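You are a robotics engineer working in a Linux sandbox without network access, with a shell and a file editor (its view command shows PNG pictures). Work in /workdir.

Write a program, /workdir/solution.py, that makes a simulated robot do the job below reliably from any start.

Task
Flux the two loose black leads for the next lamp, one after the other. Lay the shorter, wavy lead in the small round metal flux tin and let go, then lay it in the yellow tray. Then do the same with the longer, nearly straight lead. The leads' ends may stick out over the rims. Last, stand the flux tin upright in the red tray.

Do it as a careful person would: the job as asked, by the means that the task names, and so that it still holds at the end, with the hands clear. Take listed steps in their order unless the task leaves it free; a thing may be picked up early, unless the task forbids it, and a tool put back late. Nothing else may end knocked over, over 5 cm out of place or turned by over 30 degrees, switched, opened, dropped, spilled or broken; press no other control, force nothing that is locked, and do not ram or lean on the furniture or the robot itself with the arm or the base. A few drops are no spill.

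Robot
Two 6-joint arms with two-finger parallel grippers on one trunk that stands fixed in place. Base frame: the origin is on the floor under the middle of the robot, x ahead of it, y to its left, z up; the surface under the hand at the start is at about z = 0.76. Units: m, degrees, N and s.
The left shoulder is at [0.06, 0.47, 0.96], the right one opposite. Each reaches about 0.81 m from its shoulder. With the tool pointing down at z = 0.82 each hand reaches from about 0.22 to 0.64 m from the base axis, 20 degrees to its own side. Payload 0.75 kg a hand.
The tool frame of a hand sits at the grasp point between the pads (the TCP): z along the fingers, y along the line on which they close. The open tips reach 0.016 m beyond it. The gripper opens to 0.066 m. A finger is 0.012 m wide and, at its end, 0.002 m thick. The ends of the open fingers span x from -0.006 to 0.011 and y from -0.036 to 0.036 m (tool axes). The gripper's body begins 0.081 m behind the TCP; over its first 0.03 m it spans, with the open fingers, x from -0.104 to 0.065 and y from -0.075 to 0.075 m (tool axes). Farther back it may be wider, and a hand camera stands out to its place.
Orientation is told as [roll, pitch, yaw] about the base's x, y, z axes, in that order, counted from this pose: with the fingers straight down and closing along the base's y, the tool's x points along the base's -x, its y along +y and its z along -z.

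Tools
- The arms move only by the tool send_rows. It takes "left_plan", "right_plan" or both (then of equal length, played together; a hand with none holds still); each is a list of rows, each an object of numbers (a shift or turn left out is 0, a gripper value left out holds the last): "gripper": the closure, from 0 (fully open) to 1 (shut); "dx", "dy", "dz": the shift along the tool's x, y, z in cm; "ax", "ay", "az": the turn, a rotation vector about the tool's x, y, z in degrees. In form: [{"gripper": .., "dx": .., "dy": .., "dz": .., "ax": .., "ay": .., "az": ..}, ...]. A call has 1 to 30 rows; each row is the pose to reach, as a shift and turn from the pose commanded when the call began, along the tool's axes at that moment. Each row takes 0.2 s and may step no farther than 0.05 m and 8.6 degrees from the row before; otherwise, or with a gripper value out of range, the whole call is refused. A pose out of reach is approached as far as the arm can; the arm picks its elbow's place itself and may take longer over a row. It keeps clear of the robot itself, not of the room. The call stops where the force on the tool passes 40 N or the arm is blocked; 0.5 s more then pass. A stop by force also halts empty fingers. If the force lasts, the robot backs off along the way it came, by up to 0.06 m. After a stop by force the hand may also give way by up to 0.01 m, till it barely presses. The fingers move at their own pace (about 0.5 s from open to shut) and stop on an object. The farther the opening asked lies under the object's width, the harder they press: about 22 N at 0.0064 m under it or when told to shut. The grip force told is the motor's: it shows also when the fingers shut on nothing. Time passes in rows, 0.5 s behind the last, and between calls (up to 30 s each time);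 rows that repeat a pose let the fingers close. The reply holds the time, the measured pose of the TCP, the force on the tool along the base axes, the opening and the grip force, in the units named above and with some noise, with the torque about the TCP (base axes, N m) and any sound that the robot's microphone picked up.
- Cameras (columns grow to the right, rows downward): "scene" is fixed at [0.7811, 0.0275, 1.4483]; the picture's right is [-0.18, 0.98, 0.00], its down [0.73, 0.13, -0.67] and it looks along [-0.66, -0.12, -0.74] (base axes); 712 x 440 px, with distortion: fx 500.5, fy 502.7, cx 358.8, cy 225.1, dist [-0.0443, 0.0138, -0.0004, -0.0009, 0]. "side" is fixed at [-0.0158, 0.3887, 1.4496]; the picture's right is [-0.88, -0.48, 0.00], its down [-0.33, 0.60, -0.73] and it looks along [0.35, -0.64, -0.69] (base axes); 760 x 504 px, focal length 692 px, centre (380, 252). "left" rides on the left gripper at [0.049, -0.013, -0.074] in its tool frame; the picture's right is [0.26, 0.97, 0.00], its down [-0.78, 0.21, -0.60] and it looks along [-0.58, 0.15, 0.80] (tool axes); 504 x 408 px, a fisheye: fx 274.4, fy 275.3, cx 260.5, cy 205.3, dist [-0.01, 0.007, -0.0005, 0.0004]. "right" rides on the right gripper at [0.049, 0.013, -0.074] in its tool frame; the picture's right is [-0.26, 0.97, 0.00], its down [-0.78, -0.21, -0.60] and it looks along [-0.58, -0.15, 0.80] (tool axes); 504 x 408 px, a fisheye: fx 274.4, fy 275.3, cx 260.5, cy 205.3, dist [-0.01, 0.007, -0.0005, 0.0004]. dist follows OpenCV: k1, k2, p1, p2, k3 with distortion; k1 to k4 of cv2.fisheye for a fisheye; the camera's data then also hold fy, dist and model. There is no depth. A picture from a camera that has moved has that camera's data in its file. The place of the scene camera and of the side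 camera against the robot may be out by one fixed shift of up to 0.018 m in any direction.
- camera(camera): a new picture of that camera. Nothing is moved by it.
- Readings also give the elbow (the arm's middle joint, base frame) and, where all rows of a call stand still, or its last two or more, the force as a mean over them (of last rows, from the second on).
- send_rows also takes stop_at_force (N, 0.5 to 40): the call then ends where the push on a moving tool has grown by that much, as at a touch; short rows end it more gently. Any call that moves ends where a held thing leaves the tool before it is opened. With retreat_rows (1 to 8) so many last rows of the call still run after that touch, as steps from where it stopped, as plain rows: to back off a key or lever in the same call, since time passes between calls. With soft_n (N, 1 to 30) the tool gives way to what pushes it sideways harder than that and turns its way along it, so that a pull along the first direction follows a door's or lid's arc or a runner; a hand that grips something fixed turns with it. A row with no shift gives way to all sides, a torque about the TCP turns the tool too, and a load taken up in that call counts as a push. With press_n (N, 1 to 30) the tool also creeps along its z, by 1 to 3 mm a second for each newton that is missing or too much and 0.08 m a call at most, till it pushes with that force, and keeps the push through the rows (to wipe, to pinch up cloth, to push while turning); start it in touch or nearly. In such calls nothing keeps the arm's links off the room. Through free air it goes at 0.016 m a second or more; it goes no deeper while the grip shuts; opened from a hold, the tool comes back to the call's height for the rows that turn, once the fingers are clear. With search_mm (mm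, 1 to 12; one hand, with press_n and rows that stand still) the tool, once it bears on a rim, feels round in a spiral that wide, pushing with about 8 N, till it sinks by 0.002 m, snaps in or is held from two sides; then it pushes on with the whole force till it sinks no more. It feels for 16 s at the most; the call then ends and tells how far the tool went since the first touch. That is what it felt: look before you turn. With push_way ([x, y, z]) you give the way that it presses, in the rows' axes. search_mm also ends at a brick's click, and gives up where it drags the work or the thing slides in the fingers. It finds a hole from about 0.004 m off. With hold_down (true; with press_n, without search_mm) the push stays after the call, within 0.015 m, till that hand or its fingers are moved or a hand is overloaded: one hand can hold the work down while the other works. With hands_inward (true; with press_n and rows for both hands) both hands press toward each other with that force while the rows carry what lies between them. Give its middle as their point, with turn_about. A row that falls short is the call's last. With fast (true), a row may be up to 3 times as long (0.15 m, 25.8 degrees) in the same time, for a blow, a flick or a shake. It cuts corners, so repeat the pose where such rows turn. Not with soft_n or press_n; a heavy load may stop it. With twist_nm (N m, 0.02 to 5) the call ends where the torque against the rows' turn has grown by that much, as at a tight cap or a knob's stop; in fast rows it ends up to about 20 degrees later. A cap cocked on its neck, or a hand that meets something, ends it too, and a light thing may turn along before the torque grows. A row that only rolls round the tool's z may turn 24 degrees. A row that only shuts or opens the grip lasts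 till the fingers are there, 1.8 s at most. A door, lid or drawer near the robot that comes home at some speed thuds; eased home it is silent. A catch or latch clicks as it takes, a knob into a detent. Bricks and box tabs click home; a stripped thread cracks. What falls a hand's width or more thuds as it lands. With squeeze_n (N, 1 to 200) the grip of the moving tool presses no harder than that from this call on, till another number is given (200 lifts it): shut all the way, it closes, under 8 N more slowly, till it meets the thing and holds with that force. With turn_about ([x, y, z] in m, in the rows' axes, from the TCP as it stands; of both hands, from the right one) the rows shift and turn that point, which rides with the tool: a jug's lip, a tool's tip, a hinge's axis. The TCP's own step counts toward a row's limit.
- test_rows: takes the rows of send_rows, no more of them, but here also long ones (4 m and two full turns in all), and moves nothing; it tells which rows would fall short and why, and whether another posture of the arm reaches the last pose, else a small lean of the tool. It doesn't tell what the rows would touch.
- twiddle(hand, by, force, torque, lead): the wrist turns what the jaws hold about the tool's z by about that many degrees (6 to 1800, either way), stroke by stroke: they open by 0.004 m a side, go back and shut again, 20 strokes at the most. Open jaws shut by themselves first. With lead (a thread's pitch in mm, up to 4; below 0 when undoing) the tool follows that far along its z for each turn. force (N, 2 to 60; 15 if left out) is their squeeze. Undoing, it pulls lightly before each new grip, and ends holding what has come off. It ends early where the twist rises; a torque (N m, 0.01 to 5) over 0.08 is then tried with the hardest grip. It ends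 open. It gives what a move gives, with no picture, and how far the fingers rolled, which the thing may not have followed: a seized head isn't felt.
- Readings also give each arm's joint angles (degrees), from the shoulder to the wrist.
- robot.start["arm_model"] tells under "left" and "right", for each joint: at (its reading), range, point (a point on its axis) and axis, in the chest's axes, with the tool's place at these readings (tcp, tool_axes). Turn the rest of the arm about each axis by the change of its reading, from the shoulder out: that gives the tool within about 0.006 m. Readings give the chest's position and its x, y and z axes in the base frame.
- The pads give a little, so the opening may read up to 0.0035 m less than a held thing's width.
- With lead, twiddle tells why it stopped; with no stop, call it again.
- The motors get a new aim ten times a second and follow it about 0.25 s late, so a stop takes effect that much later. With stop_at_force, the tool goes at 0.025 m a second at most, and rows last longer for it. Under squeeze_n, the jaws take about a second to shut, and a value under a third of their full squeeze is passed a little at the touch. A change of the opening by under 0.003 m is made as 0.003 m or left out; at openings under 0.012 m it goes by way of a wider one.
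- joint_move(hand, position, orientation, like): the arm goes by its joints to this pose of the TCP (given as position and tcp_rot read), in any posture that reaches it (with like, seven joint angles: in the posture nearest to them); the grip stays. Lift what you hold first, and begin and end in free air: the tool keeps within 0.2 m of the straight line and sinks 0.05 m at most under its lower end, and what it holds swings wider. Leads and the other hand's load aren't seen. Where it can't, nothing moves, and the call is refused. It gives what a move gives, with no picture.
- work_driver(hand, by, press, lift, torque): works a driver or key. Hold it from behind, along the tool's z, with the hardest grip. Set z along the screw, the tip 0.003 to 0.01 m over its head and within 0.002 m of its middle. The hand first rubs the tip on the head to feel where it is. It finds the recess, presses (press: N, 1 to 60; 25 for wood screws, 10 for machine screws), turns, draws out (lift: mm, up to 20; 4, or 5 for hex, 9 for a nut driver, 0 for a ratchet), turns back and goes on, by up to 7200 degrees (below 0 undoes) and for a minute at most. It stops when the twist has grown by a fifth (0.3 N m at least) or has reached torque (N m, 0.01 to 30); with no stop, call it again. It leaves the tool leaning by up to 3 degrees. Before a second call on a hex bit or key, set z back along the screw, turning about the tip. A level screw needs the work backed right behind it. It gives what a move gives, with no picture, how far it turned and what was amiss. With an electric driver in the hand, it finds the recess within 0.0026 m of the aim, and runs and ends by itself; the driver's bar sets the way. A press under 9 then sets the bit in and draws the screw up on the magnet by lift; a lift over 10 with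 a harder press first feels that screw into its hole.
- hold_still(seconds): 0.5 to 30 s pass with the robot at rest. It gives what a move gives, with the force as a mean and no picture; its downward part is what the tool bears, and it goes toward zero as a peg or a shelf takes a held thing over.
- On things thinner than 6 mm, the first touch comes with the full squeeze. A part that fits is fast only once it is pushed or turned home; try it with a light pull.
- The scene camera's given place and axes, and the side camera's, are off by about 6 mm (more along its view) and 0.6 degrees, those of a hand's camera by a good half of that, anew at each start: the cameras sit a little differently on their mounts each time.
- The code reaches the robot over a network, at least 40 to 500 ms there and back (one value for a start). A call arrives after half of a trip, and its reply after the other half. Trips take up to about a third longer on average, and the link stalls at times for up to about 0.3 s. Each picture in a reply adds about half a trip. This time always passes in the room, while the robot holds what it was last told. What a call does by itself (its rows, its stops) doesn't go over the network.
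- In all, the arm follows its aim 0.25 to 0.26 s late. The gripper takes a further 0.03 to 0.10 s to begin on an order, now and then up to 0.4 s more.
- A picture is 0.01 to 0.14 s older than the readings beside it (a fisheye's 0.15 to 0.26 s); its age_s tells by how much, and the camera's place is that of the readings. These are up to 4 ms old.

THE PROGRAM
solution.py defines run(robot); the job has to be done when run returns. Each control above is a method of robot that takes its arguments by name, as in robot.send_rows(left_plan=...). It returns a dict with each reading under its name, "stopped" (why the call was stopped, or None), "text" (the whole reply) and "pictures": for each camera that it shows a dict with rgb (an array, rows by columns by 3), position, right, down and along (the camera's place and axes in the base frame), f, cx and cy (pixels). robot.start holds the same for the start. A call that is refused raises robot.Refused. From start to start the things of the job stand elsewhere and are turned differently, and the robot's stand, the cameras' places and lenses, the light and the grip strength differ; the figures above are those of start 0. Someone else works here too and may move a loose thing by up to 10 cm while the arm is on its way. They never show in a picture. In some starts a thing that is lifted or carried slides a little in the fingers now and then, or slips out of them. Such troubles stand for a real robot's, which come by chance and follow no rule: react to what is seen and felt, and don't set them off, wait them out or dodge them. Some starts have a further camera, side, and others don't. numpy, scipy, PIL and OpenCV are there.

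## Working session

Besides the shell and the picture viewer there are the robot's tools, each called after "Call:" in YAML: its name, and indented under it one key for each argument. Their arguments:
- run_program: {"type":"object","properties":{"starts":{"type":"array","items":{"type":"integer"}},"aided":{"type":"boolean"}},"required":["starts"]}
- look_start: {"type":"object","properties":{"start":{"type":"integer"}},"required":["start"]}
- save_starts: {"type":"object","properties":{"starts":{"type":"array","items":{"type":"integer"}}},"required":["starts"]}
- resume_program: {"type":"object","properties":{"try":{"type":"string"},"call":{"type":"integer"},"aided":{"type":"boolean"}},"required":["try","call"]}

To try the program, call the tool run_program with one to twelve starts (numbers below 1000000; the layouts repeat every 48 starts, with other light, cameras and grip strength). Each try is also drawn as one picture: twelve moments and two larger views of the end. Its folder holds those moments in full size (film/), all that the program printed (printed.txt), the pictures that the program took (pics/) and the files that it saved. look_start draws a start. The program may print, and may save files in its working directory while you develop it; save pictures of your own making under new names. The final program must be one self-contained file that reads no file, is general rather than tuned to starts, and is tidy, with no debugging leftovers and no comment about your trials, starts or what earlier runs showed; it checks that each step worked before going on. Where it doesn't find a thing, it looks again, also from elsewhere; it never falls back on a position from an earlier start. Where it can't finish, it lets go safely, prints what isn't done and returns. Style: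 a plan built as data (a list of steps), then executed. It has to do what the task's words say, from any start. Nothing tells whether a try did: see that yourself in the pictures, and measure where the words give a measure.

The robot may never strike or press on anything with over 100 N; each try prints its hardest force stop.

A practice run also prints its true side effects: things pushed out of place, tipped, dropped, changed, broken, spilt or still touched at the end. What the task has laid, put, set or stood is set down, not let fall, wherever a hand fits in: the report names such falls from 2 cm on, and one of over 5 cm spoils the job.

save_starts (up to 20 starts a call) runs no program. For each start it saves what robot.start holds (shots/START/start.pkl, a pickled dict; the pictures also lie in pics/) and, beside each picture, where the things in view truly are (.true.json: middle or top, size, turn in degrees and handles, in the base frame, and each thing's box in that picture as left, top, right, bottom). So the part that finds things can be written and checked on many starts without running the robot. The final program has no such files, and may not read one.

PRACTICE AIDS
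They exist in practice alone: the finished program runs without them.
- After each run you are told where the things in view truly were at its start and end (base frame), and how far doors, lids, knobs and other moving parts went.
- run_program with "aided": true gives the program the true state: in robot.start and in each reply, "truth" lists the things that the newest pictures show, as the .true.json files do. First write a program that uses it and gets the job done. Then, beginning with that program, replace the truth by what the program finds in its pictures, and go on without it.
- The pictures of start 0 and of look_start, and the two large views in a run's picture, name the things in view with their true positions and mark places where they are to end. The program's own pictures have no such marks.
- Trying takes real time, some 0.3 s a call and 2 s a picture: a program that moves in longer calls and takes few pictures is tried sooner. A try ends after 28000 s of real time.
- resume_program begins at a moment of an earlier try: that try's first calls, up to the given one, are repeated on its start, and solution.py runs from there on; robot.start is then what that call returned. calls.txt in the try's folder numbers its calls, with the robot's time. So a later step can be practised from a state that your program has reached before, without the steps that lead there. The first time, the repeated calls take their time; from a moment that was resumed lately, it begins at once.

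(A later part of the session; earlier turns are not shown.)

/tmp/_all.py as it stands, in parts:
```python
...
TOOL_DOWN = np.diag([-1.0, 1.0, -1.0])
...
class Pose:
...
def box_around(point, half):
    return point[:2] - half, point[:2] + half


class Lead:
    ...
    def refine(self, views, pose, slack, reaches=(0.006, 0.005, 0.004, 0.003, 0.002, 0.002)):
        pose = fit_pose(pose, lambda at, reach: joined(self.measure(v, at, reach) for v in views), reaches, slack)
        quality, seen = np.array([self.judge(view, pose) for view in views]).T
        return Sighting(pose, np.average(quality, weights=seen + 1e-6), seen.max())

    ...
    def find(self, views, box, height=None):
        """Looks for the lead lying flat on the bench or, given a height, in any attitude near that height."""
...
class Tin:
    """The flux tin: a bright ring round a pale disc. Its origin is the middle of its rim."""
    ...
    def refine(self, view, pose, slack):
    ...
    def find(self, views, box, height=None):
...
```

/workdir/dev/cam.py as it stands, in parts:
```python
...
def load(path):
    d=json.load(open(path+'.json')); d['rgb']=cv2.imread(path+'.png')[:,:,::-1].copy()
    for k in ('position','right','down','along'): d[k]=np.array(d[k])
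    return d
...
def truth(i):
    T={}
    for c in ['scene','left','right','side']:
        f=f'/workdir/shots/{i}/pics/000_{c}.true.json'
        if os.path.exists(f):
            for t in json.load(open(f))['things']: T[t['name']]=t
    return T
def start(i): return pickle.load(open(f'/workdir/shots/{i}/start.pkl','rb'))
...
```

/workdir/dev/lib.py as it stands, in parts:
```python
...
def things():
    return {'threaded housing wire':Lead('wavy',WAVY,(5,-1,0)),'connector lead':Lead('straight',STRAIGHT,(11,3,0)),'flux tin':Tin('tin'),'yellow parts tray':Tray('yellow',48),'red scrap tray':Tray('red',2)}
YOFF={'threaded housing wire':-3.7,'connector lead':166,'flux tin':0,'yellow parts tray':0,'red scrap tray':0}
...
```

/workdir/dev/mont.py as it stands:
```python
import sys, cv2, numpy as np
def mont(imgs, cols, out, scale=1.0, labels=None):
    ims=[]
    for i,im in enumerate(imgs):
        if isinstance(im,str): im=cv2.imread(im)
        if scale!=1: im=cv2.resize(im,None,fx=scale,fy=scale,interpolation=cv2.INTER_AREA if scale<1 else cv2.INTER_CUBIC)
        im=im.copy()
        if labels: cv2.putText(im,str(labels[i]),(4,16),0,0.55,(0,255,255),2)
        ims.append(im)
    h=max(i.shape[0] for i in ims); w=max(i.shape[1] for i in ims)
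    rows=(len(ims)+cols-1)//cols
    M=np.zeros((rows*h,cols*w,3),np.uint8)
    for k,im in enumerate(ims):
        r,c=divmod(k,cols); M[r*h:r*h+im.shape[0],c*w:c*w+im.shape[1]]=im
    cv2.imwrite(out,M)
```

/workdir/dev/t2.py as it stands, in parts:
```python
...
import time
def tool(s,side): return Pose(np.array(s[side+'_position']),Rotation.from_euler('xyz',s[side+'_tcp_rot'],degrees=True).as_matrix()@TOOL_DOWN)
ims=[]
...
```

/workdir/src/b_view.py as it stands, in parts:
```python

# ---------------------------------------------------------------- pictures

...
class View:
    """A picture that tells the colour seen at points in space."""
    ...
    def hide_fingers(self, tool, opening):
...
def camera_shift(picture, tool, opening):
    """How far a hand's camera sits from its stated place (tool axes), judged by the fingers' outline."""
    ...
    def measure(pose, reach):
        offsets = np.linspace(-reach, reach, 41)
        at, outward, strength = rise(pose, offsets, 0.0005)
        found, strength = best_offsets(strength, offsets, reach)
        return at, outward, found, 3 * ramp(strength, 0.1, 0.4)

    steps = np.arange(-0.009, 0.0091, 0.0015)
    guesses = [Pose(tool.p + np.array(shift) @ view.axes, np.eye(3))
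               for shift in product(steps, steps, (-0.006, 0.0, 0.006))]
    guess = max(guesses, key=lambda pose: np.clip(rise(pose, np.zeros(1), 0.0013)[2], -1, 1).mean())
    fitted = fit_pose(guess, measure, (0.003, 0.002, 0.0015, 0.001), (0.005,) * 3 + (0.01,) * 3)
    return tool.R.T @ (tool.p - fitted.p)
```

View /workdir/dev/m.png

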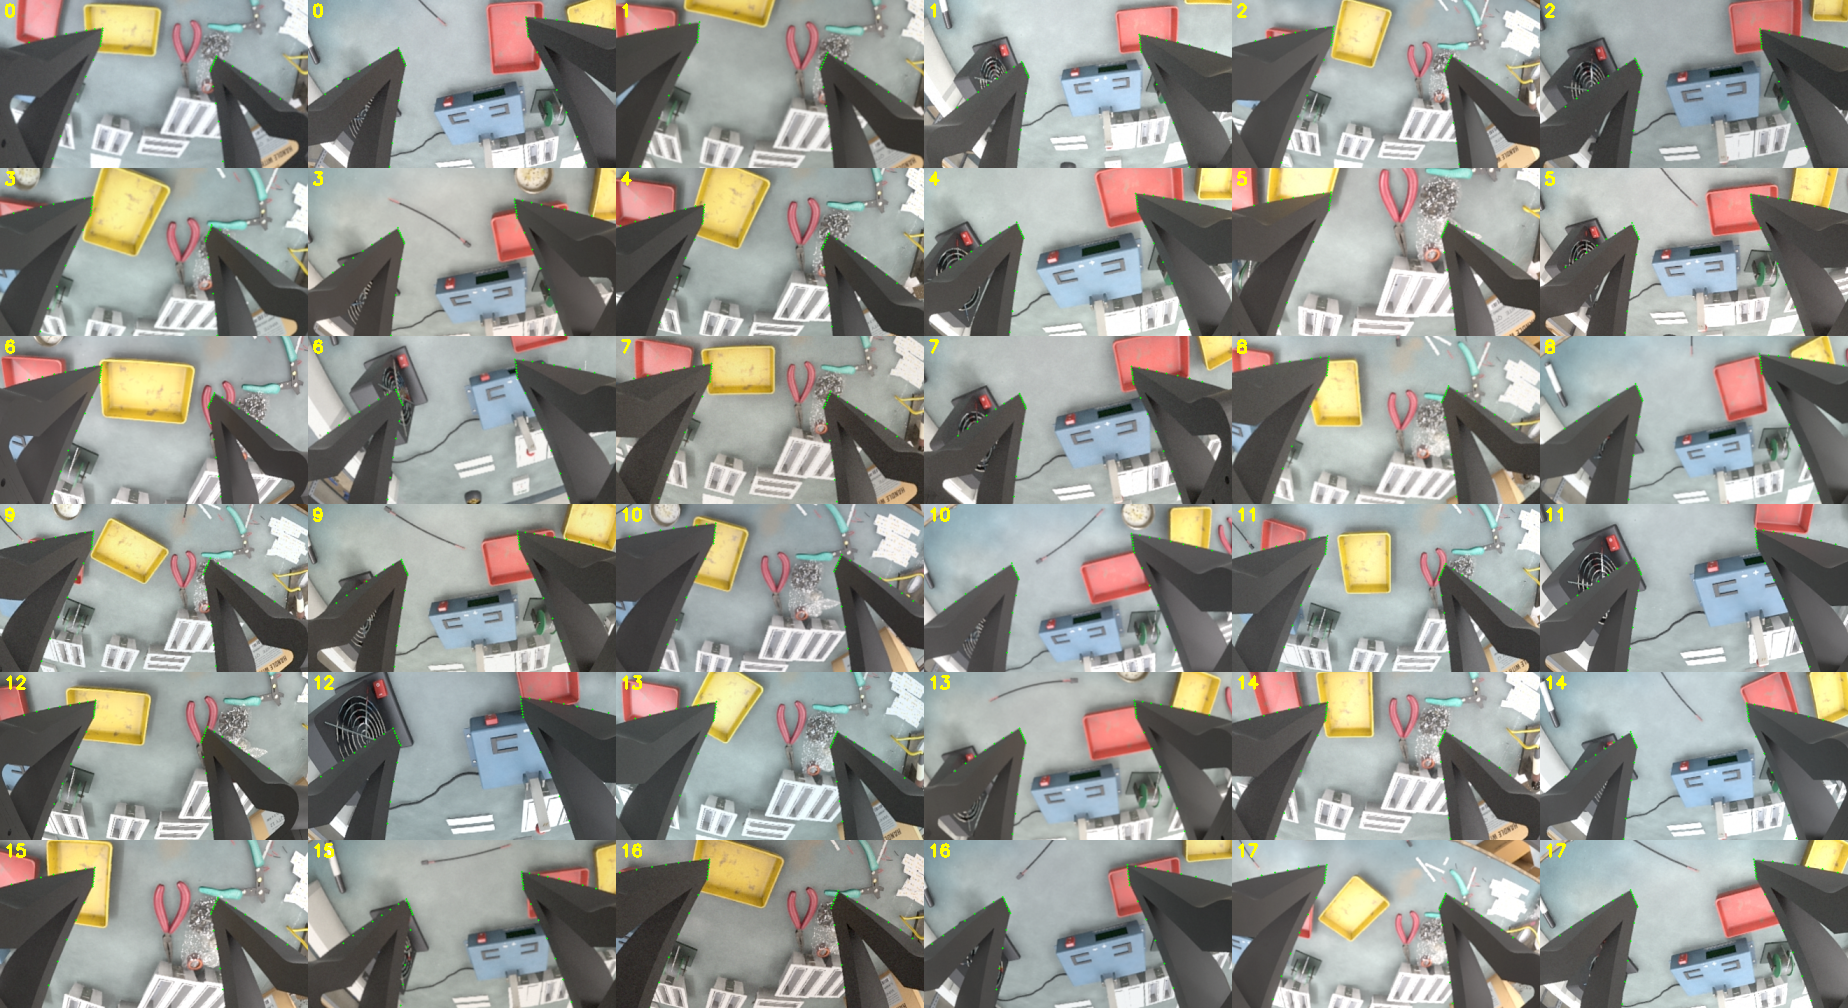

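```bash
cd /workdir && sed -i 's/product(steps, steps, (-0.006, 0.0, 0.006))/product(steps, steps, steps[::3])/' src/b_view.py && cat > dev/t3.py <<'E'
from lib import *
import pickle,time
def tool(s,side): return Pose(np.array(s[side+'_position']),Rotation.from_euler('xyz',s[side+'_tcp_rot'],degrees=True).as_matrix()@TOOL_DOWN)
for st in (13,14):
    log=pickle.load(open(f'../runs/006_start{st}/log.pkl','rb')); s=C.start(st)
    sh={k:camera_shift(s['pictures'][k],tool(s,k),0.066) for k in ('left','right')}
    def view(i):
        e=log[i]; v=View(e['pic']); v.eye=v.eye+e['R']@sh[e['side']]; v.hide_fingers(Pose(e['p'],e['R']),e['w']); return v
    for name,idx in (('threaded housing wire',[0,1,2,3,4,5,8,10,11,12]),('connector lead',[13,14,15,16,17,18,21,23,24,25])):
        th=things()[name]; c=np.array(C.truth(st)[name]['centre'])
        def show(tag,r): print(tag,((r.pose.p-[c[0],c[1],0.763])*1000).round(1),Rotation.from_matrix(r.pose.R).as_euler('xyz',degrees=True).round(1),f'q{r.quality:.2f} s{r.seen:.2f}',end=' | ')
        for i in idx:
            v=view(i); r=th.find([v],box_around(c,0.05)); show(f'{st} {i:2d}',r)
            r2=th.refine([v],r.pose,(0.02,0.02,0.02,10,10,10)); show('',r2)
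            t=Tin('t').find([v],box_around(np.array(C.truth(st)['flux tin']['centre']),0.05)); print(((t.pose.p-C.truth(st)['flux tin']['centre'])*1000-[0,0,12]).round(1),f'{t.quality:.2f} {t.seen:.1f}')
        t0=time.time(); r=th.find([view(idx[1]),view(idx[2])],box_around(c,0.05),0.775); show('stereo',r); print(time.time()-t0)
E
cd dev && python t3.py
```

```text
13  0 [-4.   2.9 -0.6] [  -0.6    3.  -136.3] q1.00 s1.00 |  [-4.8  1.8 -4.2] [  -0.2    1.5 -136.3] q1.00 s1.00 | [-8.6  6.1  0.4] 0.37 0.4
13  1 [-2.1  2.7 -0.8] [  -0.5    3.5 -137.4] q0.96 s0.78 |  [-4.1  1.9 -6.2] [   1.8    1.3 -136.8] q0.96 s0.78 | [-3.1 -0.6 -1.9] 0.87 0.6
13  2 [-4.9  2.6 -0.4] [  -0.5    1.6 -136.3] q1.00 s1.00 |  [-5.1  2.1 -1.4] [  -1.1    1.5 -136.2] q1.00 s1.00 | [48.2 35.6  0.8] -0.26 0.5
13  3 [-4.7  4.  -0.5] [  -0.5    2.9 -136. ] q1.00 s1.00 |  [-6.   2.4 -4.6] [   0.4    0.9 -136.1] q1.00 s1.00 | [-5.  -0.2 -1.6] 0.83 0.5
13  4 [-4.5  1.5 -0.9] [  -1.     4.2 -136.4] q1.00 s1.00 |  [-4.8  1.1 -1.7] [  -2.3    5.  -136.3] q1.00 s1.00 | [34.  25.8 -0.2] -0.11 0.4
13  5 [-4.   2.3 -0.5] [  -0.6    2.6 -137.6] q1.00 s1.00 |  [-3.9  2.4  0. ] [  -2.3    3.2 -137.4] q1.00 s1.00 | [-32.4 -15.9  -0.7] -0.19 0.5
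13  8 [-5.5  1.7 -0.4] [  -0.6    1.5 -137.2] q0.92 s0.41 |  [-6.1 -0.5 -7.8] [  -1.9   -2.2 -137.2] q0.92 s0.47 | [40.1 46.9  0. ] -0.40 0.4
13 10 [-5.3  2.9 -0. ] [   0.    -0.  -137.2] q0.92 s0.34 |  [-6.3  2.3  0.5] [   0.4    0.3 -138.4] q0.92 s0.34 | [49.9 37.3  0.4] -0.23 0.5
13 11 [-2.8  1.7 -0.6] [  -0.1   -0.9 -137.2] q1.00 s1.00 |  [-2.2  0.5 -5. ] [   0.     3.6 -135.5] q1.00 s1.00 | [-4.5 -2.1  0.6] 0.90 0.5
13 12 [-1.3  2.1 -0.8] [  -0.1   -0.9 -138.1] q0.97 s1.00 |  [-1.6  0.9 -8. ] [  -7.2    6.8 -136.6] q0.99 s1.00 | [-3.7 -0.3  1. ] 0.94 0.4
stereo [-4.9  1.1 -5.4] [  -6.9   -1.  -136.8] q0.98 s1.00 | 0.5808391571044922
13 13 [ 2.  -5.8 -0.8] [-0.   4.7 86. ] q1.00 s1.00 |  [ 2.1 -5.1 -3.8] [-0.4  4.1 86.1] q1.00 s1.00 | [  9.9 -20.8  -2.8] 0.71 1.0
13 14 [ 0.5 -4.8 -0.6] [ 0.1  3.6 85.9] q1.00 s1.00 |  [ 1.1 -4.4 -2.9] [-0.1  3.4 86. ] q1.00 s1.00 | [  6.8 -17.7  -5.2] 0.67 1.0
13 15 [ 2.6 -3.4 -0.9] [-0.1  5.3 87.1] q1.00 s1.00 |  [ 2.2 -2.5 -3.6] [-1.   4.8 87. ] q1.00 s1.00 | [ 12.4 -26.7  -2.5] 0.47 1.0
13 16 [ 1.7 -5.3 -0.5] [ 0.1  4.  86.1] q1.00 s1.00 |  [ 2.  -2.8 -6.9] [-0.7  2.5 86.3] q1.00 s1.00 | [  9.9 -30.9  -2.2] 0.48 1.0
13 17 [ 1.  -3.8 -0.8] [ 0.1  4.2 86. ] q1.00 s1.00 |  [ 1.2 -3.3 -4. ] [-0.7  2.9 86.1] q1.00 s1.00 | [  7.4 -10.3  -8.7] 0.77 1.0
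13 18 [-0.2 -1.7 -0.8] [ 0.1  4.7 85.8] q1.00 s1.00 |  [ 0.2 -1.  -7.4] [-1.   0.7 86.2] q1.00 s1.00 | [  3.4 -34.1  -0.9] 0.43 1.0
13 21 [ 0.1 -2.4 -0.8] [ 0.1  4.5 85.8] q1.00 s0.67 |  [ 0.7 -0.4 -8.1] [-1.   0.2 86.2] q1.00 s0.64 | [  1.1 -26.5  -0.9] 0.34 0.4
13 23 [ -2.  -23.5  -0. ] [-180.    -0.   -89.7] q0.86 s0.48 |  [ -2.  -23.   -1.1] [-179.6   -0.1  -89.6] q0.88 s0.48 | [ 34. -50.   0.] -0.50 0.0
13 24 [-0.1 -6.7 -0.9] [ 0.1 -1.7 87.9] q1.00 s1.00 |  [ 0.5 -7.2 -3.4] [ 0.1 -2.3 88.1] q1.00 s1.00 | [  4.1 -12.4  -3.3] 0.75 0.5
13 25 [ 0.5 -5.8 -0.9] [ 0.1 -1.8 86.4] q1.00 s1.00 |  [ 0.5 -6.8 -2.7] [ 0.3 -4.  86.6] q1.00 s1.00 | [  4.6 -14.3  -1.3] 0.50 0.3
stereo [ 1.8 -3.8 -5.9] [ 0.3  1.4 86.6] q1.00 s1.00 | 0.5868456363677979
14  0 [-5.6  2.  -0.5] [ -0.3   1.5 -73.1] q1.00 s1.00 |  [-5.   0.4 -6.2] [  0.2  -1.8 -73.1] q1.00 s1.00 | [-0.4  3.1 -0.5] 0.59 0.4
14  1 [-4.2  0.9 -0.5] [ -0.2   1.5 -72.9] q1.00 s0.88 |  [-4.7 -1.6 -7.8] [  0.   -4.3 -71.8] q1.00 s0.88 | [44. 49.  0.] -0.44 0.5
14  2 [-5.   2.6 -0.5] [ -0.6   1.5 -72.9] q1.00 s1.00 |  [-3.5  1.3 -5.1] [  0.1  -1.  -73.4] q1.00 s1.00 | [ 0.2  5.1 -1.6] 0.84 0.7
14  3 [-4.3  1.7 -0.5] [ -0.3   2.4 -72.6] q1.00 s1.00 |  [-3.  -1.6 -7. ] [  0.2  -0.7 -72.4] q1.00 s1.00 | [0.2 7.2 0.2] 0.49 0.4
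14  4 [-4.8  1.5 -0.4] [ -0.4   1.2 -73.1] q1.00 s1.00 |  [-4.6  1.  -2.5] [ -0.9  -0.3 -73.2] q1.00 s1.00 | [ 0.8 12.8  1. ] 0.25 0.4
14  5 [-3.8  1.4 -0.6] [ -0.5   2.2 -72.8] q1.00 s1.00 |  [-2.7 -1.2 -6.5] [  0.7  -1.2 -72.7] q1.00 s1.00 | [0.8 8.6 1.1] 0.25 0.4
14  8 [-3.4  0.5 -0.8] [ -0.6   2.7 -72.5] q0.96 s0.66 |  [-2.2 -1.6 -7.5] [  1.   -1.7 -72.6] q0.96 s0.69 | [-50.  49.   0.] -0.50 0.0
14 10 [-3.1  0.6 -0. ] [  0.   -0.  -72.5] q0.92 s0.38 |  [-3.   0.7 -0.4] [ -0.    0.  -72.3] q0.92 s0.38 | [-48.2  48.2  -0.6] 0.12 0.4
14 11 [-7.5  1.1 -0.4] [ -0.4  -0.1 -73.8] q1.00 s1.00 |  [-6.3  0.6 -3.4] [ -2.9   4.1 -72.1] q1.00 s1.00 | [ 48. -23.   0.] -0.44 0.3
14 12 [-7.2  0.3 -0.1] [  0.    0.4 -74.2] q0.90 s1.00 |  [-6.5 -0.5 -4.6] [ -2.4   7.8 -73.3] q0.97 s1.00 | [ -8. -50.   0.] -0.50 0.0
stereo [-4.3  1.7 -1.7] [ -5.6  -0.  -72.8] q1.00 s1.00 | 0.587684154510498
14 13 [-0.6 -1.4 -0.3] [   0.    -1.9 -160.8] q0.97 s1.00 |  [ 0.2 -1.3 -2.6] [  -0.7   -1.3 -160.7] q0.97 s1.00 | [ 1.4  2.7 -0.3] 0.50 0.2
14 14 [-1.1 -0.8 -0.3] [  -0.1   -2.2 -162. ] q1.00 s1.00 |  [-0.5 -1.1 -1.5] [  -1.5   -1.1 -161.7] q1.00 s1.00 | [ 1.3  2.3 -1.1] 1.00 0.3
14 15 [ 1.1 -2.9 -0.1] [   0.    -0.9 -160.5] q1.00 s1.00 |  [ 1.1 -3.1  1.7] [   0.2   -2.4 -160.4] q1.00 s1.00 | [-50.   3.   0.] -0.50 0.0
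14 16 [ 0.  -3.2 -0.2] [  -0.    -1.3 -160.7] q0.97 s1.00 |  [ 2.  -2.9 -4.8] [  -1.6    0.8 -160.6] q0.96 s1.00 | [ 48.7 -46.8   0. ] -0.39 0.3
14 17 [ 0.1 -2.3 -0.2] [   0.1   -1.2 -160.6] q1.00 s1.00 |  [ 0.2 -2.2 -1.7] [   0.    -0.2 -160.4] q1.00 s1.00 | [-50.  30.   0.] -0.50 0.0
14 18 [-0.3 -3.4 -0.2] [   0.    -1.3 -160.4] q0.99 s1.00 |  [ 1.2 -3.5 -5.2] [  -1.1    1.8 -160.1] q0.95 s1.00 | [ 49. -35.   0.] -0.49 0.1
14 21 [ 3.6 -1.1  0. ] [-180.    -0.1   20.9] q0.92 s0.76 |  [ 3.2 -0.6  3.3] [-179.8   -2.9   21.5] q0.92 s0.73 | [  1. -50.   0.] -0.50 0.0
14 23 [ 0.6 -2.3  0. ] [   0.    -0.  -161.6] q0.96 s0.27 |  [ 1.6 -5.6 -0.1] [   0.3    0.  -164.7] q0.96 s0.27 | [-50.  -3.   0.] -0.50 0.0
14 24 [ 3.3 -1.5 -0.8] [   0.    -1.3 -160.3] q1.00 s1.00 |  [ 4.1 -0.8 -2.3] [  -0.4   -2.3 -159.9] q1.00 s1.00 | [ 4.   8.1 -2. ] 0.81 1.0
14 25 [ 2.1 -1.1 -0.8] [   0.    -1.4 -160.7] q1.00 s1.00 |  [ 2.6 -0.8 -2.3] [   0.1   -2.5 -160.6] q1.00 s1.00 | [ 3.2  7.1 -2.4] 0.85 0.9
stereo [ 1.9 -1.7 -7.5] [  25.6    2.5 -160.8] q1.00 s1.00 | 0.5830869674682617
```

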